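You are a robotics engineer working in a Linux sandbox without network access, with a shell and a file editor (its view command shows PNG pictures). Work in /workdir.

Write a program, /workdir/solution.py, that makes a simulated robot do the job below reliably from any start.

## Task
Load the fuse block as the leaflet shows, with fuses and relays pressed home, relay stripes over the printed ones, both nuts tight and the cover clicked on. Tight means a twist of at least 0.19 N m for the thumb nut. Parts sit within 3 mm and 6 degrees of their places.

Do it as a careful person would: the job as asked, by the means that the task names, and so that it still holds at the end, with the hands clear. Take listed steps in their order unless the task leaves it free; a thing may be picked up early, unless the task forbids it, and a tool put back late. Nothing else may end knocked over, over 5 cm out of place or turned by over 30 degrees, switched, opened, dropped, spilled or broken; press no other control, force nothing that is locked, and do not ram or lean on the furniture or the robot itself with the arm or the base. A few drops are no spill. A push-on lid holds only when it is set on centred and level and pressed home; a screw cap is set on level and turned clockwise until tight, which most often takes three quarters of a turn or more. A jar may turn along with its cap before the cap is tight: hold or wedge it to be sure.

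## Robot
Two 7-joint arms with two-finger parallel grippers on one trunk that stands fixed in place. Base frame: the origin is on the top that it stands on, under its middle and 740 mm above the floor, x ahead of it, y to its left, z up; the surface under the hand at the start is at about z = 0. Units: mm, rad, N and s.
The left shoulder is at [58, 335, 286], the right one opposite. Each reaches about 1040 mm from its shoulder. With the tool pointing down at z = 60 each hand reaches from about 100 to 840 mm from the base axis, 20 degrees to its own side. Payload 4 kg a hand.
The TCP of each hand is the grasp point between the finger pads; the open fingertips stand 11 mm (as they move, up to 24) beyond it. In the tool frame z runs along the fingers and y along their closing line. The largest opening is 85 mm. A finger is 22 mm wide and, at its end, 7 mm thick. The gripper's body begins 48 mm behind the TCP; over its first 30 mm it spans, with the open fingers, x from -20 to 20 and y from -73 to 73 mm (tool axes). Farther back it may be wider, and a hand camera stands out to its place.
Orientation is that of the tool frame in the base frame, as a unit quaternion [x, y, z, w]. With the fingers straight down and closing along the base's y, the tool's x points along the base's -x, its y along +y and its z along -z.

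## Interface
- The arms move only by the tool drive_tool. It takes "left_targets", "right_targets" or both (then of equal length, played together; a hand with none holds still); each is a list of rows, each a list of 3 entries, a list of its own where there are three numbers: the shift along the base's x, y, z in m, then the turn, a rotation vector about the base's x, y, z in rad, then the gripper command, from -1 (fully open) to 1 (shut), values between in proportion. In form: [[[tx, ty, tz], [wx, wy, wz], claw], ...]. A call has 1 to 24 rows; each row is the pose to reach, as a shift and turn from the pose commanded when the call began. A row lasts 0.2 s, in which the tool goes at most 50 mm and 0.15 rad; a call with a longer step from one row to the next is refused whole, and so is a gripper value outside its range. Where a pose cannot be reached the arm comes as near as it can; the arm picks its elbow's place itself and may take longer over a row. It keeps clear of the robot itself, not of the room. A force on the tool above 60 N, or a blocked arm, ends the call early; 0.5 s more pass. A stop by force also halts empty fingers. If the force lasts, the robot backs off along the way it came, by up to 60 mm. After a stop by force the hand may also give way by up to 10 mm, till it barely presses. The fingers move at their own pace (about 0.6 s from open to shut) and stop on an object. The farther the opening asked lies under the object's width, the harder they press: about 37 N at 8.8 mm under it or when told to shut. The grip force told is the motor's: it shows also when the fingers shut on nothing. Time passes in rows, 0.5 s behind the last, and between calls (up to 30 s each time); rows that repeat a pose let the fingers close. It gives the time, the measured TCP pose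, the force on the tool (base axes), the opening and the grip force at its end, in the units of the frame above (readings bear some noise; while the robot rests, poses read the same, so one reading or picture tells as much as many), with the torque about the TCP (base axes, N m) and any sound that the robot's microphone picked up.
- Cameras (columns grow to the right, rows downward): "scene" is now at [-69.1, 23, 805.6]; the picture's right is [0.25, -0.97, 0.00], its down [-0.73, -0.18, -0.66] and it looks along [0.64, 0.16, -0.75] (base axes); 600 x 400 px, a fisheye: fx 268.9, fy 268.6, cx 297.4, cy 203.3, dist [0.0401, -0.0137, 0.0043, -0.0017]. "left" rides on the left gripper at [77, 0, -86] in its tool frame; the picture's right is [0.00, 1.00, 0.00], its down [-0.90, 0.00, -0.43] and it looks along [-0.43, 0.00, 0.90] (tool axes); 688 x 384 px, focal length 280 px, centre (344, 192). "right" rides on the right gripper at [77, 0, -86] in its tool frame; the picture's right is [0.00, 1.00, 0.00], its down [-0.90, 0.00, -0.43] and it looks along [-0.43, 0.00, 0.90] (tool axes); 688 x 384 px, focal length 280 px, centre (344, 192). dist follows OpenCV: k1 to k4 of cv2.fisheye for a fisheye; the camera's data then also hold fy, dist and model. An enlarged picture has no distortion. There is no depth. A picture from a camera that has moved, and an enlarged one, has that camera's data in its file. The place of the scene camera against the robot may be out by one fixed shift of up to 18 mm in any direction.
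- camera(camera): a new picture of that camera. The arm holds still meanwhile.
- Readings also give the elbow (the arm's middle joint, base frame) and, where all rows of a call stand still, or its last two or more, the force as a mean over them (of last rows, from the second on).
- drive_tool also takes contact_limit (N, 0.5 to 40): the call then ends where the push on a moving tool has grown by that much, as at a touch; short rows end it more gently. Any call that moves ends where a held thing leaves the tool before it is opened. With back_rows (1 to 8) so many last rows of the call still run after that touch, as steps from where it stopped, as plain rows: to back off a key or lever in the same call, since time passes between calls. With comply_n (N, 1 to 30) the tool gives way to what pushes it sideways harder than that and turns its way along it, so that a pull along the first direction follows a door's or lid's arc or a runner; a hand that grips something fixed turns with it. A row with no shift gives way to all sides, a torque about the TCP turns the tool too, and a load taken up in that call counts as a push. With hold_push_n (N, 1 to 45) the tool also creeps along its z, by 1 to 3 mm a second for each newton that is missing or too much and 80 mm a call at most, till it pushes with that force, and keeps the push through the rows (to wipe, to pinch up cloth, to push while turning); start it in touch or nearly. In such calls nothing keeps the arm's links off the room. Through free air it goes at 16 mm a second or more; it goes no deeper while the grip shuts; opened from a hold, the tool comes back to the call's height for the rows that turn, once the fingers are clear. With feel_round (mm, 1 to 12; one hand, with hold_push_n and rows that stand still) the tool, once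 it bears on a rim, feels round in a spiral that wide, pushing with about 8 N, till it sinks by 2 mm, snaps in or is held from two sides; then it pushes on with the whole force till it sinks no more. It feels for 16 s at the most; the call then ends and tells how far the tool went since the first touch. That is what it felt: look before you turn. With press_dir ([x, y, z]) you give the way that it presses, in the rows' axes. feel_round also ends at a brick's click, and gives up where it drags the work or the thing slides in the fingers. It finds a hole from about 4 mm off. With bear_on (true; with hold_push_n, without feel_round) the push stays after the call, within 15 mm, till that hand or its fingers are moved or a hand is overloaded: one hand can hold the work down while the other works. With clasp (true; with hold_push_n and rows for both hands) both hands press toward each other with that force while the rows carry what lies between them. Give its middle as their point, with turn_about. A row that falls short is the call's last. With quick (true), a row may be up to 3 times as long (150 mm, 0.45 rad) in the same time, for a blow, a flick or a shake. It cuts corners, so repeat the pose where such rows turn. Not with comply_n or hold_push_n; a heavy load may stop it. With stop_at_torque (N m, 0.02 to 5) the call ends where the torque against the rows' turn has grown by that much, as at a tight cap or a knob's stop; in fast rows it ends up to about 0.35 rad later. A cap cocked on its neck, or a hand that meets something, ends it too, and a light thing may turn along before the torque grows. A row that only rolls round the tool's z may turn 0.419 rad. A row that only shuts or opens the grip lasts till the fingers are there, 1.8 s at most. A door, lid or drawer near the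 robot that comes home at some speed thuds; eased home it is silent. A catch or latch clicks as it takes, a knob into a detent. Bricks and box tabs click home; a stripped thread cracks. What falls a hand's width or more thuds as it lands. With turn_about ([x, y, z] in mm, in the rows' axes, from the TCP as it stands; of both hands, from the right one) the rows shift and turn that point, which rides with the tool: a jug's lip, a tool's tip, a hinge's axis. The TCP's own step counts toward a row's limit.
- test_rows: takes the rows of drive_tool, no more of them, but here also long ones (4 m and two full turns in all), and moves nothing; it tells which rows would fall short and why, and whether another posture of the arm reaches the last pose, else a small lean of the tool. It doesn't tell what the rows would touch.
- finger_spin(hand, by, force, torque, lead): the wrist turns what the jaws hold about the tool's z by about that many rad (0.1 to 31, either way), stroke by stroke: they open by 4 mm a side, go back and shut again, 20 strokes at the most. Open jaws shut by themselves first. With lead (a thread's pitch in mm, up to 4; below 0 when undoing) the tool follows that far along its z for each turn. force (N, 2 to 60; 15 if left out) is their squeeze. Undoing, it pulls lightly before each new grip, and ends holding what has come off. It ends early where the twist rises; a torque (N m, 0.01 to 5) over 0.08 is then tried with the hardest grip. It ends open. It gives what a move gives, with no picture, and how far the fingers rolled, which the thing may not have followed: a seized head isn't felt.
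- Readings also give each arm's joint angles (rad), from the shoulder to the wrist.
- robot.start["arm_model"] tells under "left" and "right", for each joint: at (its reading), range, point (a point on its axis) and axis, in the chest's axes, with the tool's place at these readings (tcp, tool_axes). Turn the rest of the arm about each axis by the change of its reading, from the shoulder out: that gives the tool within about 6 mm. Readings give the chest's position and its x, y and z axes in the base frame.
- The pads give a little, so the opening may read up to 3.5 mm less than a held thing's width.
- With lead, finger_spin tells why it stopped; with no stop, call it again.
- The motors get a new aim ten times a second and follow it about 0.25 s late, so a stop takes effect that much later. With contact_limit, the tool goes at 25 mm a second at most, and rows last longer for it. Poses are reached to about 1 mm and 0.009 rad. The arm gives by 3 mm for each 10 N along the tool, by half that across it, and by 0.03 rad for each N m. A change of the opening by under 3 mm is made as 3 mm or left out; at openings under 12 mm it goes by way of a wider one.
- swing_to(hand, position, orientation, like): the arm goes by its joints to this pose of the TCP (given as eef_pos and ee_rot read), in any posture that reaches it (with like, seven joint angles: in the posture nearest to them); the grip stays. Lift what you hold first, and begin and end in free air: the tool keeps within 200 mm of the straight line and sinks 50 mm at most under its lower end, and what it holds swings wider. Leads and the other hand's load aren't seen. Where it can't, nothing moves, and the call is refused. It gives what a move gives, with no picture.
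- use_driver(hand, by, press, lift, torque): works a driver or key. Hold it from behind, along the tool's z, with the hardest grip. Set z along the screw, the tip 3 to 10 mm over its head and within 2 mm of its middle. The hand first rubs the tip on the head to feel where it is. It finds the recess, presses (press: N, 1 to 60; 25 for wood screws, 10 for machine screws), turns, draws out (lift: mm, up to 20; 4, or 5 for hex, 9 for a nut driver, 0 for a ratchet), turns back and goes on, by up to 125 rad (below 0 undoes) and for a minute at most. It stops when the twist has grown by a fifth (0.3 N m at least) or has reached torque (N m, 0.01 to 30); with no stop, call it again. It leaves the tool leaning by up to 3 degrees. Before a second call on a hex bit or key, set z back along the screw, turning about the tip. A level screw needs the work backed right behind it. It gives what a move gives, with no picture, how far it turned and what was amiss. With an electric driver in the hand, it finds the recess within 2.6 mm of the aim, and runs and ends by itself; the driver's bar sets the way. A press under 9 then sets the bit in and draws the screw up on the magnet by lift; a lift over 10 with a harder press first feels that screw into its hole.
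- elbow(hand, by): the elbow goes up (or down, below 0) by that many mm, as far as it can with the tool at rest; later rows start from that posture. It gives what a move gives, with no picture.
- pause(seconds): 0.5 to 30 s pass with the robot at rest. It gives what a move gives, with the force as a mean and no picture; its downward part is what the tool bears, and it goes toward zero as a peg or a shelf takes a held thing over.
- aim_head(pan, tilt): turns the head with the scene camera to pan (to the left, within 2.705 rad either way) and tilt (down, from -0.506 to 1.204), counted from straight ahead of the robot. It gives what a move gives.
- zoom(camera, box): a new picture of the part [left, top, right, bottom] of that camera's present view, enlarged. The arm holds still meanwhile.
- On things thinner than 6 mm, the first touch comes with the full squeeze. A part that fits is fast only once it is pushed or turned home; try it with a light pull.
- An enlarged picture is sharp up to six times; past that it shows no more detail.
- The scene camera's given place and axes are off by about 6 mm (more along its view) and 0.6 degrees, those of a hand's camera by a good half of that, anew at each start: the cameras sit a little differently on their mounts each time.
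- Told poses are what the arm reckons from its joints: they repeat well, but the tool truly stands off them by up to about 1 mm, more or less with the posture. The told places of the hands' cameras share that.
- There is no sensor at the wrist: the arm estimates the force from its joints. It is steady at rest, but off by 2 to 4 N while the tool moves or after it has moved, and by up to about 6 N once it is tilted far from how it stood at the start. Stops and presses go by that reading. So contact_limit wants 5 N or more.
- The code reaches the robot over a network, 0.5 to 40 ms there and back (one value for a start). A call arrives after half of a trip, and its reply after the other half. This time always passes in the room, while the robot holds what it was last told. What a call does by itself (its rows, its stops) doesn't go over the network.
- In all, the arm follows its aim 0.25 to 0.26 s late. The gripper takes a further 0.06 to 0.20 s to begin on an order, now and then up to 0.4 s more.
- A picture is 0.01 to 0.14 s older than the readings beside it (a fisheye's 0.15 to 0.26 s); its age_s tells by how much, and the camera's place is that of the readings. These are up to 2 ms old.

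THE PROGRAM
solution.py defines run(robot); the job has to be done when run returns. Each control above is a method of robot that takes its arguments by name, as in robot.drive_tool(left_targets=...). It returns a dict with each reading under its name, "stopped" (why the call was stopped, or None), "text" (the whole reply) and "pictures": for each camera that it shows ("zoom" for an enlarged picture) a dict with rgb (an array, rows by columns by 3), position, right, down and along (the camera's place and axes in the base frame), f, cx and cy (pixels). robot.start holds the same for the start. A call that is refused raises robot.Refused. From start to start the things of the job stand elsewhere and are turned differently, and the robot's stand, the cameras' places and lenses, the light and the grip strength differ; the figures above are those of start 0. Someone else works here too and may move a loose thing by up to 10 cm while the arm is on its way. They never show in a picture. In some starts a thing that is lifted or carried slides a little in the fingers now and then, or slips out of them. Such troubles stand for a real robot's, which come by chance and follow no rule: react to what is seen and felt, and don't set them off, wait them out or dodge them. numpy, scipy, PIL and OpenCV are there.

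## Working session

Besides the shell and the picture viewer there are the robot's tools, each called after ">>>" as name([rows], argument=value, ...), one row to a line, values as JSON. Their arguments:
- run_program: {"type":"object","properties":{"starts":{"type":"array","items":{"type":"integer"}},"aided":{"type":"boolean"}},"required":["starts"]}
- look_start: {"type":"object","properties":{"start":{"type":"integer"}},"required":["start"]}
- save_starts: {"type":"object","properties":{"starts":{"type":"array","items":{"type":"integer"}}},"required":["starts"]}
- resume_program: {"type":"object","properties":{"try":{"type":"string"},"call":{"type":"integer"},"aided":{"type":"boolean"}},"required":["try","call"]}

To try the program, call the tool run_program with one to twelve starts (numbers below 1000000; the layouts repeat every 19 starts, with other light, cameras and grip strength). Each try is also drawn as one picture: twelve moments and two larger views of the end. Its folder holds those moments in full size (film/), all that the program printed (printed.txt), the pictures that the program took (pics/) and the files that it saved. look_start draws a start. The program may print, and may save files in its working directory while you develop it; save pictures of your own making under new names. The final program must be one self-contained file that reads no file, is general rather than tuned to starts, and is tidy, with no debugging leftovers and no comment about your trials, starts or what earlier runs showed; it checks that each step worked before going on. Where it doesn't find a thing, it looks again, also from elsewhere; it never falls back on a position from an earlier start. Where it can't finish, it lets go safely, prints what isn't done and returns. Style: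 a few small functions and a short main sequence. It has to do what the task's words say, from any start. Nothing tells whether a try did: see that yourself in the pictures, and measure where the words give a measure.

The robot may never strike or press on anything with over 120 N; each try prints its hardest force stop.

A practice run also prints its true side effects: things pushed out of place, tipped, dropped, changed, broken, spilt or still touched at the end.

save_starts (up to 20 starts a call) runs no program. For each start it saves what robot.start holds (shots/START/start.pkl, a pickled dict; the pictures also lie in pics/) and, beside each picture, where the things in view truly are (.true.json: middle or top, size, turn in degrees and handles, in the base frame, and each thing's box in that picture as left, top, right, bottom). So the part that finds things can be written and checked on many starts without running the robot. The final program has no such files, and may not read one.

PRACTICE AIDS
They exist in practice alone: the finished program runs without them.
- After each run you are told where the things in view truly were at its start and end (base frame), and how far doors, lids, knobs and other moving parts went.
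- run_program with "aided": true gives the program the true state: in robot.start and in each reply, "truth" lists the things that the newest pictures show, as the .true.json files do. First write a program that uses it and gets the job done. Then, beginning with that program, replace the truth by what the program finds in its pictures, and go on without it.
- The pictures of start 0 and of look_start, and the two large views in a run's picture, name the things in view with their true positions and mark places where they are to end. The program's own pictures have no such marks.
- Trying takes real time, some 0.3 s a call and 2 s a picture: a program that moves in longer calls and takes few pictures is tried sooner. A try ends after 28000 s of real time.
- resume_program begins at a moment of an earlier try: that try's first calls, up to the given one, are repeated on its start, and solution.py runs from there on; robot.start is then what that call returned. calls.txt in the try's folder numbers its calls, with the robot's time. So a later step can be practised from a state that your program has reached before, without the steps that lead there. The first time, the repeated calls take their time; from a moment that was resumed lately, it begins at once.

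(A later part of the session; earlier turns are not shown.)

```bash
cd /workdir; cat src/40* src/42* src/60*
```

```text
# ---------------------------------------------------------------- fitting outlines

def outline(solid, pose, view):
    """The corners of a solid that make its silhouette, in order."""
    corners = place(pose, solid.corners)
    return corners[cv2.convexHull(view.project(corners).astype(np.float32), returnPoints=False)[:, 0]]


def edge_points(solids, pose, view, screens, step):
    """Visible points on the silhouettes: where they are, their outward normals, their solids."""
    points, ahead, owners = [], [], []
    for index, solid in enumerate(solids):
        if not solid.shows(pose, view.eye):
            continue
        ring = outline(solid, pose, view)
        sides = np.roll(ring, -1, 0) - ring
        counts = np.where(length(sides) > 0.6, np.ceil(length(sides) / step), 0).astype(int)
        which = np.repeat(np.arange(len(ring)), counts)
        share = (np.arange(len(which)) - (np.cumsum(counts) - counts)[which] + 1) / (counts[which] + 1)
        points.append(ring[which] + share[:, None] * sides[which])
        ahead.append(points[-1] + 0.1 * unit(sides[which]))
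        owners.append(np.full(len(which), index))
    points, ahead, owners = (np.concatenate(each) for each in (points, ahead, owners))
    seen = view.inside(view.project(points), 6)
    blockers = [(s, pose, -0.2) for s in solids if not s.flat and s.colour != "clear"]
    for solid, where, margin in blockers + [(s, where, 0.8) for s, where in screens]:
        back = inverse(where)
        seen &= ~solid.hides(place(back, view.eye), place(back, points), margin)
    along = unit(view.project(ahead) - view.project(points))
    return points[seen], (along[:, ::-1] * (1, -1))[seen], owners[seen]


def edge_offsets(view, pixels, normals, colours, reach):
    """How far out along each normal the best edge lies, and whether there is one."""
    steps = np.arange(-round(reach) - 2, round(reach) + 2.1, 0.5)
    profiles = sample(view.rgb, pixels[:, None] + normals[:, None] * steps[:, None])
    contrast = length(profiles[:, 2:] - profiles[:, :-2]) / (length(profiles[:, 1:-1]) + 60)
    score = contrast[:, 3:-3] * np.exp(-0.5 * (steps[4:-4] / reach) ** 2)
    for colour in set(colours) - {None}:
        rows = colours == colour
        match = likeness(colour, profiles[rows])
        score[rows] *= np.clip(0.2 + 2 * (match[:, :-8] - match[:, 8:]), 0.02, 1)
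    rows, best = np.arange(len(pixels)), score.argmax(1) + 3
    before, peak, after = (contrast[rows, best + k] for k in (-2, 0, 2))
    fine = np.clip(0.5 * (before - after) / np.minimum(before - 2 * peak + after, -1e-6), -1, 1)
    return steps[best + 1] + fine, score.max(1) > 0.008


def fit(solids, guess, views, spread, axes=None, screens=(), step=2.0):
    """Moves the solids till their outlines lie on the pictures' edges.

    spread is how far off the guess may be: three lengths along and three angles (degrees) round
    the axes. Screens are solids, with poses, that hide it. Gives the pose and the share of the
    outline that was found. A seventh unknown is the halo, in pixels, round the first solid.
    """
    axes = shift(*guess[:3, 3]) if axes is None else axes
    spread, change, pose = np.append(np.array(spread) * (1, 1, 1, DEG, DEG, DEG), 1.0), np.zeros(7), guess
    colours = np.array([solid.colour for solid in solids], object)
    for share in (2, 1.5, 1, 0.6, 0.3, 0, 0):
        rows, misses, count = [np.zeros((0, 7))], [np.zeros(0)], 1
        for view in views:
            points, normals, owners = edge_points(solids, pose, view, screens, step)
            if not len(points):
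                continue
            q = view.local(points)
            reach = 2.5 + share * spread[:3].max() * view.f / q[:, 2].mean()
            offsets, found = edge_offsets(view, view.project(points), normals, colours[owners], reach)
            slope = np.column_stack([normals, -(normals * q[:, :2]).sum(1) / q[:, 2]]) * view.f / q[:, 2:]
            slope = slope @ view.pose[:3, :3].T @ axes[:3, :3]
            lever = place(inverse(axes), points)
            rows.append(np.column_stack([slope, np.cross(lever, slope), owners == 0])[found] / (0.2 * reach))
            misses.append((offsets - change[6] * (owners == 0))[found] / (0.2 * reach))
            count += len(points)
        rows, misses = np.concatenate(rows), np.concatenate(misses)
        change += robust_step(rows, misses, change, spread)
        pose = axes @ shift(*change[:3]) @ turn(change[3:6]) @ inverse(axes) @ guess
    fit.halo = change[6]  #dev
    return pose, (np.abs(misses) < 2.5).sum() / count


def robust_step(rows, misses, change, spread):
    """Least squares that gives little weight to stray edges and keeps near the guess."""
    step = np.zeros_like(change)
    for tolerance in (4, 2, 1, 1, 1):
        weights = 0.2 / (1 + ((misses - rows @ step) / tolerance) ** 2) ** 2
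        step = np.linalg.solve(rows.T * weights @ rows + np.diag(spread ** -2.0),
                               rows.T * weights @ misses - change / spread ** 2)
    return step


def calibrate(sightings):
    """The camera's error on its mount, from views of the block and its pose as fitted in each."""
    corners = place(shift(z=20), BLOCK[0].corners * (0.7, 0.7, 0))
    seen = [(view.told, view.local(place(pose, corners))) for view, pose in sightings]
    first = sightings[0][1]

    def unpack(values):
        return shift(*values[:3]) @ turn(values[3:6] / 200), shift(*values[6:8]) @ turn(Z * values[8])

    def misses(values):
        error, block = unpack(values)
        apart = [place(told @ error, points) - place(block, corners) for told, points in seen]
        return np.append(apart, values[:6] / 10)

    start = np.append(np.zeros(6), [*first[:2, 3], bearing(first[:, 0])])
    return unpack(least_squares(misses, start, loss="soft_l1").x)


# ---------------------------------------------------------------- searching top views

Match = namedtuple("Match", "score share pose")


class TopView:
    """Pictures from one eye, laid out on a map of a level."""

    def __init__(self, views, grid, z):
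        self.grid, self.z, self.eye = grid, z, views[0].eye
        self.rgb, self.seen = np.zeros(grid.shape + (3,), np.float32), np.zeros(grid.shape, bool)
        for view in views:
            pixels = view.project(grid.points(z))
            new = view.inside(pixels) & ~self.seen
            self.rgb[new], self.seen = sample(view.rgb, pixels)[new], self.seen | new
        bare = np.dstack([likeness("bare", self.rgb) + 1e-3] * 3)
        self.rgb *= TABLE * self.blur(bare + 0.004, 70) / self.blur(bare * self.rgb + 0.004 * TABLE, 70)
        self.layers = {}

    def blur(self, image, width):
        return cv2.blur(image.astype(np.float32), (int(width / self.grid.cell) | 1,) * 2)

    def hide(self, cells):
        self.seen, self.layers = self.seen & ~cells, {}

    def layer(self, colour):
        """How much each cell looks like the colour, from -0.5 to 0.5."""
        if colour not in self.layers:
            match = likeness(colour, self.rgb)
            if colour in ("light", "dark"):
                match = np.clip(match - self.blur(match, 9), -0.5, 0.5) + 0.5
            self.layers[colour] = ((match - 0.5) * self.seen).astype(np.float32)
        return self.layers[colour]

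    def shadow(self, solid, pose):
        """The polygon of cells that a solid covers."""
        rays = place(pose, solid.corners) - self.eye
        cells = self.grid.pixels(self.eye + rays * (self.z - self.eye[2]) / rays[:, 2:])
        return cv2.convexHull(cells.astype(np.float32))[:, 0]

    def stencils(self, solids, pose):
        """Masks of the cells that each colour would cover, and the cell of their corner."""
        solids = [s for s in solids if s.colour and s.shows(pose, self.eye)]
        solids.sort(key=lambda s: (s.flat, -length(place(pose, s.corners.mean(0)) - self.eye)))
        shadows = [self.shadow(solid, pose) for solid in solids]
        low, high = np.floor(np.vstack(shadows).min(0)) - 4, np.ceil(np.vstack(shadows).max(0)) + 5
        labels = np.zeros((high - low).astype(int)[::-1], np.uint8)
        colours = ["table"] + sorted({solid.colour for solid in solids})
        for solid, shadow in zip(solids, shadows):
            paint(labels, shadow - low, colours.index(solid.colour))
        masks = {colour: (labels == i).astype(np.float32) for i, colour in enumerate(colours)}
        masks["table"] *= 0.3 * cv2.dilate(1 - masks["table"], np.ones((7, 7)))
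        return masks, low

    def search(self, solids, poses, reach):
        """Slides each pose to where the colours match best. Gives the matches, best first."""
        found, cells = [], int(reach / self.grid.cell)
        for pose in poses:
            masks, low = self.stencils(solids, pose)
            size = np.array(masks["table"].shape[::-1]) + 2 * cells
            scores = sum(cv2.matchTemplate(window(self.layer(colour), low - cells, size), mask, cv2.TM_CCORR)
                         for colour, mask in masks.items())
            _, best, _, where = cv2.minMaxLoc(scores)
            share = 2 * best / sum(mask.sum() for mask in masks.values())
            found.append(Match(best * self.grid.cell ** 2, share,
                               shift(*(np.array(where) - cells) * self.grid.cell) @ pose))
        return sorted(found, key=lambda match: -match.score)


def paint(image, polygon, value):
    cv2.fillConvexPoly(image, np.round(polygon * 16).astype(np.int32), value, shift=4)


def window(image, corner, size):
    move = np.array([[1, 0, -corner[0]], [0, 1, -corner[1]]], float)
    return cv2.warpAffine(image, move, tuple(size.tolist()), flags=cv2.INTER_NEAREST)


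def square(point, half, cell=1.0):
    return Grid(point - half, point + half, cell)


def resting(solids, up, point, degrees):
    """The pose with this axis up, lying on the point's level, the body's middle over the point."""
    pose = spin(degrees) @ inverse(frame(np.zeros(3), up, np.roll(up, 1)))
    lowest = min(place(pose, solid.corners)[:, 2].min() for solid in solids)
    return shift(*point - place(pose, solids[0].corners.mean(0)) * (1, 1, 0) - lowest * Z) @ pose


# ---------------------------------------------------------------- the bench

BENCH_MAP = Grid((-60, -620), (720, 620), 1.5)
LEAFLET_SLOPE = heading(0) * np.cos(55 * DEG) + Z * np.sin(55 * DEG)
PERCHES = (9, 22)                                     # levels of a part stuck in a rack, or lying on one
Sighting = namedtuple("Sighting", "pose top level")


class Bench:
    """The robot, and what it knows of the bench."""

    def __init__(self, robot):
        readings = dict(robot.start)
        self.robot, self.arms = robot, [Arm(robot, name, readings) for name in ("left", "right")]
        self.arms[0].other, self.arms[1].other = self.arms[::-1]
        self.gains, self.offset = white_balance(robot.start["pictures"]["scene"]["rgb"]), np.zeros(3)
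        self.block, self.seated, self.placed, self.blocked = None, [], {}, []
        self.off_limits = self.top = self.space = self.answers = None
        robot.aim_head(pan=0, tilt=1.1)
        picture = robot.camera(camera="scene")["pictures"]["scene"]
        self.boxes = [fisheye_box(picture, list(product((-20, 300, 660), sides, [0])))
                      for sides in ((-30, 600), (-600, 30))]

    def loaded(self):
        """The solids of the seated parts, each with its pose."""
        return [each for step in self.seated for each in step.kind.screens(self.block @ step.home)]

    def park(self):
        for arm in self.arms:
            with suppress(Trouble):
                arm.park()
        for arm in self.arms:
            arm.park()

    def survey(self):
        """Maps the table with the head camera. Gives the block as that camera sees it."""
        self.park()
        pictures = [self.robot.zoom(camera="scene", box=each)["pictures"]["zoom"] for each in self.boxes]
        views = [View({**each, "position": each["position"] + self.offset}, self.gains) for each in pictures]
        if not self.placed:
            self.find_furniture(views)
        seen = self.find_block(views)
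        self.block = levelled(seen)
        self.top = self.top_view(views, BENCH_MAP, self.loaded())
        bare = (self.top.blur(self.top.layer("bare"), 7) > 0.1).astype(np.uint8)
        self.space, self.answers = cv2.distanceTransform(bare, cv2.DIST_L2, 3) * BENCH_MAP.cell, {}
        note_survey(self, views)  #dev
        return seen

    def find_block(self, views):
        if self.block is not None:
            pose, quality = self.search_block(views, self.block, 110, range(-12, 13, 4), self.loaded())
            if quality > 0.45:
                return pose
        pose, quality = self.search_block(views, shift(320), 420, range(0, 360, 5), [])
        if quality < 0.35:
            raise Trouble("the block is not in sight")
        return pose

    def search_block(self, views, guess, reach, angles, screens):
        """The block's pose and the quality of its fit."""
        top = self.top_view(views, square(guess[:3, 3], reach + 140, 2.0), level=20)
        best = top.search(BLOCK, [guess @ spin(angle) for angle in angles], reach)[0].pose
        return fit_block(views, best, screens, np.zeros(3), 8)

    def find_furniture(self, views):
        """Finds the green table, the wall behind it, and the white leaflets that lean back from it."""
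        self.off_limits = np.zeros(BENCH_MAP.shape, bool)
        top = self.top_view(views, BENCH_MAP, [] if self.block is None else [(BLOCK[0], self.block)])
        x = BENCH_MAP.points(0)[..., 0]
        green = opened(top.blur(top.layer("table"), 5) > 0.1, (13, 13))
        wall = np.percentile((green * x).max(1), 90) - 6
        leaflets = opened(np.maximum.accumulate((top.layer("white") > 0.2) & (x > wall - 280), 1), (41, 1))
        table = np.zeros(BENCH_MAP.shape, np.uint8)
        paint(table, cv2.convexHull(np.argwhere(green)[:, ::-1].astype(np.float32))[:, 0], 1)
        table[[0, -1]] = table[:, 0] = 0
        self.off_limits = (table == 0) | (top.blur(leaflets, 6) > 0.01) | (x > wall - 40)
        feet = [BENCH_MAP.point((leaflets[row].argmax(), row)) for row in range(0, len(x), 8) if leaflets[row].any()]
        sheets = [foot + up * LEAFLET_SLOPE for foot in feet if foot[0] < wall - 20 for up in range(0, 310, 12)]
        for arm in self.arms:
            arm.room, arm.wall = np.vstack([MAST, balls(np.reshape(sheets, (-1, 3)), 3)]), wall

    def top_view(self, views, grid, screens=(), level=6):
        """A top view in which the robot, the screens and all that is off limits are blanked out."""
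        top = TopView(views, grid, level)
        blank = BENCH_MAP.read(self.off_limits, grid.points(0)).astype(np.uint8)
        for solid, pose in screens:
            paint(blank, top.shadow(solid, pose), 1)
        bodies = [arm.kinematics.body(arm.joints, arm.shape) for arm in self.arms]
        for *centre, radius in np.vstack([MAST_FOOT, *(body[0] for body in bodies),
                                          *(body[1] + (0, 0, 0, 14) for body in bodies)]):
            if centre[2] < top.eye[2] - 3 * radius:
                paint(blank, top.shadow(BALL, shift(*centre) @ np.diag([radius] * 3 + [1])), 1)
        top.hide(blank > 0)
        return top

    def calibrate(self):
        """Finds each camera's error on its mount, from the block."""
        seen = self.survey()
        blocks = []
        for arm in self.arms:
            middle, sightings = place(self.block, (0, 0, 20)), []
            for angle, slant in ((-115, 25), (0, 25), (115, 25), (60, 5), (-60, 5), (180, 15)):
                side = bearing(middle - arm.kinematics.foot) + angle * DEG
                spot = arm.viewpoint(middle, 250, (slant, 40), side)
                if spot is not None and len(sightings) < 4:
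                    arm.travel(spot)
                    view = arm.look(middle, 190)
                    pose, quality = self.search_block([view], self.block, 45, (-3, 0, 3), arm.fingers())
                    note("calibration view", arm.name, quality)  #dev
                    sightings += [(view, pose)] * int(quality > 0.6)
            if len(sightings) < 3:
                raise Trouble("the hand cameras could not be calibrated")
            arm.correction, block = calibrate(sightings)
            blocks.append(block[:3, 3])
            arm.park()
        self.offset += np.mean(blocks, 0) - seen[:3, 3]
        self.block[:3, 3] = np.mean(blocks, 0)
        note("calibrated", blocks, self.offset)  #dev


def fisheye_box(picture, points):
    """The part of the head camera's picture that holds these points."""
    q = View(picture).local(points)
    pixels = unit(q[:, :2]) * np.arctan2(length(q[:, :2]), q[:, 2])[:, None] * picture["f"]
    return (np.append(pixels.min(0), pixels.max(0)) + (picture["cx"], picture["cy"]) * 2).tolist()


def opened(mask, size):
    """The mask without its parts that are smaller than so many rows and columns."""
    return cv2.morphologyEx(mask.astype(np.uint8), cv2.MORPH_OPEN, np.ones(size)) > 0


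def levelled(pose):
    return shift(*pose[:2, 3]) @ turn(Z * bearing(pose[:, 0]))


def fit_block(views, guess, screens, about, depth=3):
    axes = shift(*place(guess, about))
    pose, _ = fit(BLOCK, guess, views, (3, 3, depth, 0.5, 0.5, 1.5), axes, screens, step=4)
    return fit(BLOCK, pose, views, (1, 1, depth / 3, 0.3, 0.3, 0.4), axes, screens, step=4)


# ---------------------------------------------------------------- finding loose parts

def lying(kind, point, fineness):
    """The poses in which a part may lie at the point, turned by so many mm at its rim."""
    angles = np.arange(0, 360, 2 * fineness / kind.size / DEG)
    return [resting(kind.solids, up, point, angle) for up in kind.rests for angle in angles]


def spots(kind, top):
    """Where the top view may show a part of this kind, likeliest first."""
    colour, clear = top.layer(kind.solids[0].colour) + 0.5 * top.seen, 0.3 + top.blur(top.layer("table") > 0, 60)
    response = (top.blur(colour, kind.size / 5 + 6) - top.blur(colour, 3 * kind.size)) * clear
    found = []
    while len(found) < 10 and response.max() > 0.2:
        cell = cv2.minMaxLoc(response)[3]
        cv2.circle(response, cell, int(0.8 * kind.size / top.grid.cell), 0, -1)
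        match = top.search(kind.solids, lying(kind, top.grid.point(cell), 9), 0.35 * kind.size)[0]
        if match.share > 0.1:
            found.append((match.score * clear[cell[::-1]], place(match.pose, kind.middle) * (1, 1, 0)))
    found.sort(key=lambda each: -each[0])
    note("spots", *["%d@%d,%d" % (m[0], *m[1][:2]) for m in found[:6]])  #dev
    return [point for _, point in found[:5]]


def look_at(bench, point, distance, span):
    """Brings the best placed hand camera over the point. Gives the arm and its view."""
    for arm in sorted(bench.arms, key=lambda arm: abs(length(point - arm.kinematics.foot) - 380)):
        spot = arm.viewpoint(point, distance)
        if spot is not None:
            with suppress(Trouble):
                arm.other.park()
                arm.width = 85
                arm.travel(spot)
                return arm, arm.look(point, span)
    return None, None


def recognise(kind, view, top, point):
    """The part's best match on the point's level, and the quality of its fit."""
    fits = []
    for match in top.search(kind.solids, lying(kind, point, 3.5), 15 + kind.size / 4)[:6]:
        spread = (1.5, 1.5, 3, 2, 2, 200 / kind.size) if point[2] else (1.5, 1.5, 0.3, 0.5, 0.5, 200 / kind.size)
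        pose, quality = fit(kind.solids, match.pose, [view], spread)
        fits.append((top.search(kind.solids, [pose], 0)[0], quality))
    return max(fits, key=lambda each: each[0].score * each[1])


def examine(bench, kind, point):
    """Looks closely for a part near the point, on the table or up on something. Gives the sighting, or None."""
    arm, view = look_at(bench, point, 210 + kind.size / 2, 100 + kind.size)
    if arm is None:
        return None
    top = bench.top_view([view], square(point, 70 + kind.size / 2), arm.fingers() + bench.loaded())
    match, quality = recognise(kind, view, top, point)
    level, middle = 0, place(match.pose, kind.middle)
    if top.grid.read(top.blur(top.layer("table") > 0, 1.8 * kind.size), middle) < 0.35:
        for height in PERCHES:
            other, its = recognise(kind, view, top, middle + (view.eye - middle) * height / view.eye[2]
                                   - middle[2] * (1 - height / view.eye[2]) * Z)
            if its * other.share > quality * match.share:
                match, quality, level = other, its, height
    note_fit("examine", kind, match.pose, view, quality, match.score, match.share, level)  #dev
    return Sighting(match.pose, top, level) if quality > 0.5 and match.share > 0.35 else None


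def sightings(bench, kind):
    """The loose parts of a kind: first those that the head sees, then those that a sweep finds."""
    def sweep():
        yield bench.top
        points = [np.array([x, y, 0]) for x in (170, 420) for y in (-460, -230, 0, 230, 460)]
        seen = bench.top.blur(bench.top.seen | bench.off_limits, 200)
        for point in sorted(points, key=lambda point: BENCH_MAP.read(seen, point)):
            arm, view = look_at(bench, point, 330, 450)
            if arm is not None:
                yield bench.top_view([view], square(point, 260, 1.5), arm.fingers() + bench.loaded())

    tried = []
    for top in sweep():
        for point in spots(kind, top):
            if all(length(point - earlier) > 15 for earlier in tried):
                tried.append(point)
                sighting = examine(bench, kind, point)
                if sighting:
                    yield sighting
```

```bash
cd /workdir; cat src/70* src/80* src/90*
```

```text
# ---------------------------------------------------------------- choosing grips

Grip = namedtuple("Grip", "tool width")               # the tool's pose in the part's frame
Plan = namedtuple("Plan", "arm pose grip margin landing level")
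FINGER = 11.0                                         # half the width of a finger


def upward(pose):
    """The part's axis that points up."""
    index = np.abs(pose[2, :3]).argmax()
    return np.eye(3)[index] * np.sign(pose[2, index])


def tumbles(kind, up):
    """How many quarter turns a part needs before a hand, or two, can take it for seating."""
    return max(0, 1 - up[2] - (kind.tips > 10))


def pinch(kind, up, across, flip, lean=0.0, shared=False):
    """A grip from above. A shared one leaves the part's top end to the other hand."""
    along, sine = np.cross(across, up), np.sin(lean * DEG)
    heights, sides = kind.corners @ up, kind.corners @ across
    level = kind.tips if up[2] > 0 else (kind.solids[0].corners @ up).max() - 14
    level = max(level, heights.min() + 1 + FINGER * abs(sine))
    centre = Z * (kind.tips - FINGER - 4) if shared else kind.middle
    tip = up * level + across * (sides.min() + sides.max()) / 2 + along * (centre @ along - 16 * sine)
    z = -up * np.cos(lean * DEG) - along * sine
    return Grip(frame(tip - z * fingertip(np.ptp(sides)), z, flip * along), np.ptp(sides))


def laden(kind, grip):
    """Balls that fill the open hand and the part in it."""
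    return np.vstack([hand_balls(min(grip.width + 12, 85)), balls(place(inverse(grip.tool), kind.corners), 0)])


def seating(bench, arm, step, grip):
    """The turn on its seat at which the arm can seat a part in this grip, or None."""
    options = []
    for angle in set(step.kind.turns) & {0, 180}:
        tool, shape = bench.block @ step.seat @ spin(angle) @ grip.tool, laden(step.kind, grip)
        swings = (-35, 0, 35) if step.kind is NUT else (0,)
        if all(arm.reaches(tool @ spin(swing), shape) for swing in swings):
            options.append((abs(arm.kinematics.solve(tool)[6]), angle))
    return min(options)[1] if options else None


def free_spots(bench, near, radius):
    """Points with bare table all round them, the nearest first."""
    points = Grid((80, -500), (560, 520), 30).points(0).reshape(-1, 3)
    points = points[BENCH_MAP.read(bench.space, points) > radius]
    return points[np.argsort(length(points - near))]


def takes(bench, arm, step, giver):
    """The arm's grips for seating a part that it gets from the giver's grip, the better view first."""
    grips = [pinch(step.kind, Z, Y, flip) for flip in (1, -1)]
    grips.sort(key=lambda grip: -grip.tool[:3, 0] @ giver[:3, 2])
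    return [grip for grip in grips if seating(bench, arm, step, grip) is not None]


def meeting(bench, arm, step, grip, near):
    """A pose of the part, over bare table if it can be, at which the other hand can take it."""
    hands = frame(np.zeros(3), grip.tool[:3, 2] - Z, grip.tool[:3, 2] + Z)
    points = [*free_spots(bench, near, 60)[:60:2], *free_spots(bench, near, -1)[::5]]
    for take in takes(bench, arm.other, step, grip.tool):
        for point, angle in product(points, (0, 30, -30)):
            pose = frame(point + 130 * Z, -Z, heading((angle - 90 * arm.side) * DEG)) @ inverse(hands)
            joints = arm.posture(pose @ grip.tool, laden(step.kind, grip))
            if joints is not None and all(
                    arm.other.posture(pose @ shift(z=back) @ take.tool, hand_balls(take.width + 14), joints)
                    is not None for back in (0, 50)):
                return pose
    return None


def direct_grips(kind, pose):
    """Grips that lead to the seat without putting the part down, each with the part's pose."""
    up = upward(pose)
    if up[2] > 0:
        return [(pose @ spin(angle), pinch(kind, up, Y, flip))
                for angle in kind.turns if angle < 180 for flip in (1, -1)]
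    if tumbles(kind, up) == 0:
        return [(pose, pinch(kind, up, np.cross(Z, up), flip, shared=True)) for flip in (1, -1)]
    return []


def leads_on(bench, arm, step, pose, grip):
    """Whether the arm can take the part so, and it or the other arm can then seat it."""
    key = arm.name, grip.tool.round(2).tobytes()
    if key not in bench.answers:
        way = seating(bench, arm, step, grip) if upward(pose)[2] > 0 else meeting(bench, arm, step, grip, pose[:3, 3])
        bench.answers[key] = way is not None
    return bench.answers[key] and arm.reaches(pose @ grip.tool, laden(step.kind, grip))


def landing(bench, arm, step, pose, grip):
    """A pose on bare table where the arm can put the part for a better grip, or None."""
    kind, shape, now = step.kind, laden(step.kind, grip), tumbles(step.kind, upward(pose))
    ups = [up for up in (X, Y, Z, -X, -Y, -Z)
           if up @ grip.tool[:3, 2] < -0.68 and tumbles(kind, up) < max(now, 1)]
    for up, point, angle in product(ups, free_spots(bench, pose[:3, 3], 50)[:120:2], range(0, 360, 45)):
        spot = resting(kind.solids, up, point, angle)
        low = np.array([ball[:3] for ball in moved(spot @ grip.tool, shape) if ball[2] - ball[3] < 50])
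        if BENCH_MAP.read(bench.space, low).min() > 20 and arm.reaches(spot @ grip.tool, shape) and (
                tumbles(kind, up) or any(leads_on(bench, taker, step, *each)
                                         for taker in bench.arms for each in direct_grips(kind, spot))):
            return spot
    return None


def crowding(kind, sighting, tool, opening):
    """The area of other things under the open fingers."""
    top = sighting.top
    taken = (~top.seen if sighting.level else top.layer("bare") < 0.01).astype(np.uint8)
    own, fingers = np.zeros_like(taken), np.zeros_like(taken)
    for solid in kind.solids:
        paint(own, top.shadow(solid, sighting.pose), 1)
    for side in (-1, 1):
        corners = place(tool, [(x, side * (opening / 2 + y), fingertip(opening) - back)
                               for x in (-FINGER, FINGER) for y, back in ((0, 0), (8, 0), (0, 12), (14, 12))])
        corners = corners[corners[:, 2] < corners[:, 2].min() + 11] if corners[:, 2].min() > 12 else corners
        paint(fingers, cv2.convexHull(top.grid.pixels(corners).astype(np.float32))[:, 0], 1)
    return (taken & fingers & (1 - cv2.dilate(own, np.ones((5, 5))))).sum() * top.grid.cell ** 2


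def plans(bench, step, sighting, tolerance):
    """Ways to take the part, best first: straight to its seat, or by way of a better place."""
    kind, up = step.kind, upward(sighting.pose)

    def roomy(options):
        for (pose, grip), margin in product(options, (6, 3)):
            tool = pose @ grip.tool
            untried = all(gap(tool, other)[0] > 8 or gap(tool, other)[1] > 0.3 for other in bench.blocked)
            if untried and grip.width < 76 and crowding(kind, sighting, tool, grip.width + 2 * margin) <= tolerance:
                yield pose, grip, margin

    arms = sorted(bench.arms, key=lambda arm: length(sighting.pose[:3, 3] - arm.kinematics.foot))
    for arm, (pose, grip, margin) in product(arms, roomy(direct_grips(kind, sighting.pose))):
        if leads_on(bench, arm, step, pose, grip):
            yield Plan(arm, pose, grip, margin, None, sighting.level)
    for lean in (0, 15, -15, 30, -30, 45, -45):
        options = [(sighting.pose, pinch(kind, up, across, flip, lean))
                   for across in (Y, X, Z) if across @ up == 0 for flip in (1, -1)]
        for arm, (pose, grip, margin) in product(arms, roomy(options)):
            if arm.reaches(pose @ grip.tool, laden(kind, grip)):
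                spot = landing(bench, arm, step, pose, grip)
                if spot is not None:
                    yield Plan(arm, pose, grip, margin, spot, sighting.level)


# ---------------------------------------------------------------- handling parts

Placing = namedtuple("Placing", "arm above clicks")   # the tool's pose over the seat; clicks heard before


def squeeze(arm, kind, grip):
    """Shuts the fingers on a part with full force."""
    if abs(arm.grip(grip.width - 12) - grip.width) > 4:
        raise Trouble("the fingers missed the part")
    arm.load = balls(place(inverse(grip.tool), kind.corners), 0)


def release(arm, width, away=50.0):
    """Opens the fingers a little and draws them back."""
    arm.grip(width + 11)
    arm.load = arm.load[:0]
    arm.line(arm.aim @ shift(z=-away))


def measure(kind, guess, views, spread, axes=None, screens=()):
    """A part's pose from close views, and the quality of the fit."""
    axes = shift(*place(guess, kind.middle)) @ (np.eye(4) if axes is None else nudged(axes, -axes[:3, 3]))
    pose, _ = fit(kind.solids, guess, views, spread, axes, screens)
    return fit(kind.solids, pose, views, np.array(spread) / 2, axes, screens)


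def pick(bench, kind, plan):
    """Takes a resting part and lifts it."""
    arm, grip = plan.arm, plan.grip
    arm.other.park()
    arm.width = grip.width + 2 * plan.margin
    arm.travel(shift(z=55) @ plan.pose @ grip.tool)
    middle, yaw = place(plan.pose, kind.middle), 120 / kind.size
    views = [arm.look(middle, 50 + kind.size)]
    pose, quality = measure(kind, plan.pose, views, (2.5, 2.5, 0.5, 0.3, 0.3, yaw), None, arm.fingers())
    if plan.level or quality < 0.55:
        screens = arm.fingers()
        arm.line(shift(z=15) @ arm.aim @ shift(x=-40))
        views.append(arm.look(middle, 50 + kind.size))
        pose, quality = measure(kind, plan.pose, views, (3, 3, 5, 2 * yaw, 2 * yaw, yaw), None, screens)
    note_fit("pick", kind, pose, views[0], quality, len(views), pose[2, :3])  #dev
    if quality < 0.45:
        raise Trouble("the part is no longer there")
    goal = pose @ grip.tool
    arm.line(shift(z=42) @ goal)
    arm.line(goal, step=5, contact_limit=8)
    if gap(arm.pose, goal)[0] > 3.5:
        bench.blocked.append(goal)
        raise Trouble("the fingers came down on something")
    squeeze(arm, kind, grip)
    arm.line(raised(arm.aim, arm.shape), step=20)


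def put_down(arm, grip, pose):
    """Lowers the held part on to the table."""
    arm.travel(shift(z=20) @ pose @ grip.tool)
    arm.line(shift(z=-1) @ pose @ grip.tool, step=2, contact_limit=6)
    arm.grip(grip.width + 11)
    arm.load = arm.load[:0]
    arm.line(shift(z=50) @ arm.aim)


def in_hand(kind, tool, grip, views, screens, depth=2.5):
    """Where a held part truly is: it may have slid or tipped between the pads."""
    best = (None, -1.0)
    for tip, slide in product((0, 14, -14), (0, 6, -6)):
        guess = tool @ shift(x=slide, z=15) @ turn(Y * tip * DEG) @ shift(z=-15) @ inverse(grip.tool)
        spread = (2.5, 1.5, depth, 0.7, 70 / kind.size, 0.7)
        pose, quality = measure(kind, guess, views, spread, tool, screens)
        best = max(best, (pose, quality - 0.1 * bool(tip)), key=lambda each: each[1])
        if best[1] > 0.7:
            break
    note_fit("in hand", kind, best[0], views[0], best[1], (grip.tool @ inverse(tool) @ best[0]), screens=screens)  #dev
    if best[1] < 0.35:
        raise Trouble("the part is not where it should be in the fingers")
    return best[0]


def by_stripe(pose, view):
    """The relay's pose, turned so that its stripe lies on the white."""
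    stripe = np.linspace((-11, 10.5, 26), (11, 10.5, 26), 12)
    return max((pose @ spin(angle) for angle in (0, 90, 180, 270)),
               key=lambda each: np.median(sample(view.rgb, view.project(place(each, stripe))[None])))


def hand_over(bench, giver, step, grip):
    """Passes a lying part to the other hand, which takes it by its top. Gives that hand's grip."""
    taker, kind = giver.other, step.kind
    pose = meeting(bench, giver, step, grip, giver.pose[:3, 3])
    if pose is None:
        raise Trouble("the hands cannot meet")
    giver.travel(pose @ grip.tool)
    options = [take for take in takes(bench, taker, step, grip.tool)
               if taker.posture(pose @ take.tool, hand_balls(take.width + 14), giver.joints) is not None]
    if not options:
        raise Trouble("the hands cannot meet")
    take = options[0]
    taker.width = take.width + 14
    taker.travel(pose @ shift(z=45) @ take.tool)
    views = [taker.look(place(pose, kind.middle), 80)]
    screens = giver.fingers() + taker.fingers()
    taker.line(taker.aim @ shift(x=-45))
    views.append(taker.look(place(pose, kind.middle), 80))
    pose = in_hand(kind, giver.pose, grip, views, screens)
    if kind is RELAY:
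        pose = by_stripe(pose, views[0])
    taker.line(pose @ shift(z=45) @ take.tool)
    taker.line(pose @ shift(z=25) @ take.tool)
    taker.line(pose @ take.tool, step=5, contact_limit=8)
    if gap(taker.pose, pose @ take.tool)[0] > 4:
        taker.line(pose @ shift(z=45) @ take.tool)
        raise Trouble("the hands touched")
    squeeze(taker, kind, take)
    release(giver, grip.width)
    giver.park()
    return take


def sight_seat(bench, arm, step, part):
    """Looks at the seat, with the step's part at that pose, and measures the block anew. Gives the view."""
    point, screens = step.seat[:3, 3], bench.loaded() + arm.fingers() + step.kind.screens(part)
    view = arm.look(place(bench.block @ step.seat, step.kind.middle), 90 + step.kind.size)
    pose, quality = fit_block([view], bench.block, screens, point)
    if quality < 0.55:
        pose, quality = bench.search_block([view], bench.block, 40, range(-9, 10, 3), screens)
    note_block(bench, pose, view, quality, screens)  #dev
    if quality < 0.45:
        raise Trouble("the block is no longer there")
    bench.block = shift(*place(pose, point) - place(levelled(pose), point)) @ levelled(pose)
    return view


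def take_aim(bench, arm, step, grip, on_rim=False):
    """Measures the block and the held part in one picture. Gives the grip as it truly is.

    One picture cannot tell how deep the part sits in the fingers; resting on the rim does.
    """
    view = sight_seat(bench, arm, step, arm.pose @ inverse(grip.tool))
    if on_rim:
        error = (arm.pose @ inverse(grip.tool) - bench.block @ step.seat)[2, 3] - step.kind.rim
        grip = Grip(shift(z=np.clip(error, -3, 6)) @ grip.tool, grip.width)
    part = in_hand(step.kind, arm.pose, grip, [view], arm.fingers(), 0.1 if on_rim else 0.8)
    return Grip(inverse(part) @ arm.pose, grip.width)


def height_over(arm, goal):
    return (arm.pose - goal)[2, 3]


def goes_in(arm, kind, goal, start):
    """Lowers the part from the start height till it bears a light push. Tells whether it is past the rim."""
    arm.line(shift(z=start) @ goal, step=4, rest=1)
    arm.line(shift(z=-3) @ goal, step=2, contact_limit=6)
    touch = height_over(arm, goal)
    if touch > 2:
        arm.push(11)
    note("touch", touch, (arm.pose - goal)[:3, 3], arm.reading("ft_force"))  #dev
    return height_over(arm, goal) < max(kind.rim * 0.55, min(touch, kind.rim + 2) - 2.5)


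def insert(bench, arm, step, grip, seat):
    """Brings the held part over its seat and lowers it in, feeling round if it must."""
    kind = step.kind
    hover = 58 - seat[2, 3] - kind.corners[:, 2].min()
    arm.travel(shift(z=hover) @ bench.block @ seat @ grip.tool)
    for _ in range(4):
        grip = take_aim(bench, arm, step, grip)
        goal = bench.block @ seat @ grip.tool
        arm.line(shift(z=hover) @ goal)
        if goes_in(arm, kind, goal, min(kind.rim + 14, hover)):
            return
        grip = take_aim(bench, arm, step, grip, on_rim=True)
        goal = bench.block @ seat @ grip.tool
        arm.line(shift(z=5) @ arm.aim, step=3)
        if goes_in(arm, kind, goal, height_over(arm, goal)):
            return
        arm.push(11, feel_round=3)
        note("felt", (arm.pose - goal)[:3, 3], arm.reading("ft_force"))  #dev
        if height_over(arm, goal) < kind.rim * 0.65:
            return
        arm.line(shift(z=hover - height_over(arm, goal)) @ arm.aim, step=8)
    raise Trouble("the part does not go in")


def seat_height(bench, arm, step):
    """How far above its seat the step's part is seen to sit."""
    view = sight_seat(bench, arm, step, bench.block @ step.seat)
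    seat = bench.block @ step.seat
    screens = bench.loaded() + arm.fingers() + [(solid, bench.block) for solid in BLOCK[:2]]
    pose, quality = measure(step.kind, seat, [view], (0.1, 0.1, 3, 0.1, 0.1, 0.1), None, screens)
    note_fit("seated", step.kind, pose, view, quality, inverse(seat) @ pose, screens=screens)  #dev
    if quality < 0.4:
        del bench.placed[step]
        raise Trouble("the part is not in its seat")
    return (pose - seat)[2, 3]


def seat_part(bench, arm, step, grip):
    """Seats the held part, presses it till it clicks, and lets go of it."""
    angle, clicks = seating(bench, arm, step, grip), arm.clicks
    if angle is None:
        raise Trouble("the seat is out of reach")
    insert(bench, arm, step, grip, step.seat @ spin(angle))
    bench.placed[step] = Placing(arm, shift(z=45) @ step.seat @ spin(angle) @ grip.tool, clicks)
    for rows in (3, 8):
        if step.kind.press and arm.clicks == clicks:
            arm.push(step.kind.press, rows)
    note("pressed", arm.clicks - clicks, (inverse(bench.block @ step.seat) @ arm.pose @ inverse(grip.tool))[:3, 3], arm.reading("ft_force"))  #dev
    release(arm, grip.width, 45)


def tamp(bench, arm, step):
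    """Presses a part down with the shut fingertips."""
    above, width = arm.aim, arm.width
    top = place(bench.block @ step.seat, Z * (step.kind.corners[:, 2].max() + fingertip(0)))
    arm.grip(0)
    arm.line(nudged(above, top + 14 * Z - above[:3, 3]))
    arm.line(shift(z=-17) @ arm.aim, step=2, contact_limit=6)
    arm.push(step.kind.press + 10, 10)
    arm.line(above)
    arm.grip(width)


def finish(bench, step):
    """Checks a placed part by sight, and presses or screws it down as far as it needs."""
    arm, above, clicks = bench.placed[step]
    if gap(arm.pose, bench.block @ above)[0] > 25:
        arm.width = np.ptp(step.kind.corners[:, 1]) + 11
        arm.travel(bench.block @ above)
    height = seat_height(bench, arm, step)
    if step.kind is NUT and height < 3:
        tighten(bench, arm, step)
        height = seat_height(bench, arm, step) - (step.home - step.seat)[2, 3]
    elif step.kind.press and (height > 2 or arm.clicks == clicks):
        tamp(bench, arm, step)
        height = seat_height(bench, arm, step)
    if height > (1.8 if step.kind.press and arm.clicks == clicks else 2.5):
        raise Trouble("the part is not home")


def tighten(bench, arm, step):
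    """Screws a nut down in short strokes, which keep the fingers off the link."""
    away = np.sign(step.seat[0, 3] - np.mean(STUDS, 0)[0])
    flip = np.sign((inverse(bench.block) @ arm.pose)[0, 0]) * np.sign(pinch(NUT, Z, Y, 1).tool[0, 0])
    grip = pinch(NUT, Z, Y, flip)

    def tool(angle, lift=0.0):
        return seat @ spin(angle) @ shift(3 * away, 0, lift - 4) @ grip.tool

    tight, seat = 0, bench.block @ step.seat
    for stroke in range(70):
        if stroke % 6 == 0:
            arm.line(tool(0, 30))
            sight_seat(bench, arm, step, bench.block @ step.seat)
            drift = (bench.block @ step.seat - seat)[:3, 3]
            seat = nudged(bench.block @ step.seat, -drift * (length(drift) < 3.5))
            arm.line(tool(26, 25))
        arm.line(tool(26), step=6, swing=0.14)
        squeeze(arm, NUT, grip)
        arm.line(tool(26, -6))
        tight = tight + 1 if twist(arm, lambda angle: tool(angle, -6)) else 0
        arm.line(nudged(arm.aim, (tool(0) - arm.aim)[2, 3] * Z))
        if tight == 2:
            return release(arm, grip.width, 45)
        arm.grip(grip.width + 9)
    raise Trouble("the nut does not come tight")


def twist(arm, tool):
    """One stroke. Tells whether the nut has come tight."""
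    slack = arm.reading("moment")[2]
    reply = arm.line(tool(-26), swing=0.07, rest=2, stop_at_torque=0.22)
    angle = 26 + rotation_between(tool(26), arm.pose)[2] / DEG
    note("twist", round(angle), round(slack, 2), arm.reading("moment")[2], arm.reading("ft_force"), reply["stopped"])  #dev
    for _ in range(4):
        if arm.reading("moment")[2] - slack > 0.33:
            return True
        if angle < -24 and arm.reading("moment")[2] - slack < 0.15:
            break
        angle -= 3
        arm.line(tool(angle), rest=2)
        note("probe", round(angle), arm.reading("moment")[2], arm.reading("ft_force"))  #dev
    return False


# ---------------------------------------------------------------- the sequence

def attempt(bench, step, tolerance):
    """Fetches and seats one part. Tells whether it is in; it may only have got to a better place."""
    bench.survey()
    if step not in bench.placed:
        left = sum(each.kind is step.kind and each not in bench.seated for stage in STAGES for each in stage)
        plan = next((plan for sighting in islice(sightings(bench, step.kind), left)
                     for plan in plans(bench, step, sighting, tolerance)), None)
        if plan is None:
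            raise Trouble("no such part is within reach")
        note_plan(step, plan)  #dev
        arm, grip = plan.arm, plan.grip
        pick(bench, step.kind, plan)
        if plan.landing is not None:
            put_down(arm, grip, plan.landing)
            return False
        if upward(plan.pose)[2] < 1:
            arm, grip = arm.other, hand_over(bench, arm, step, grip)
        seat_part(bench, arm, step, grip)
    finish(bench, step)
    return True


def let_go(bench):
    """Puts down whatever the hands hold, on bare table."""
    for arm in sorted(bench.arms, key=lambda arm: len(arm.load)):
        with suppress(Trouble):
            if len(arm.load) and arm.opening > arm.width + 5:
                shape = arm.shape
                tools = (nudged(arm.aim, point - arm.aim[:3, 3] + (arm.aim[2, 3] - lowest(moved(arm.aim, shape))) * Z)
                         for point in free_spots(bench, arm.aim[:3, 3], 45))
                tool = next((each for each in tools if arm.reaches(each, shape)), None)
                if tool is not None:
                    put_down(arm, Grip(np.eye(4), arm.opening), tool)
            arm.load = arm.load[:0]
            arm.grip(min(arm.opening + 8, 85))
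            arm.park()


def complete(bench, stage):
    """Does the steps of a stage, coming back to those that fail. Tells whether all are done."""
    for tolerance in (15, 15, 15, 40, 40, 100, 100, 300):
        for step in stage:
            try:
                if step not in bench.seated and any(attempt(bench, step, tolerance) for _ in range(3)):
                    bench.seated.append(step)
            except Trouble as trouble:
                print(f"{step.name}: {trouble}")
                let_go(bench)
    return all(step in bench.seated for step in stage)


def run(robot):
    bench = Bench(robot)
    try:
        bench.calibrate()
        all(complete(bench, stage) for stage in STAGES)
    except Trouble as trouble:
        print(trouble)
    let_go(bench)
    missing = [step.name for stage in STAGES for step in stage if step not in bench.seated]
    print("Not done: " + ", ".join(missing) if missing else "The fuse block is loaded.")
```

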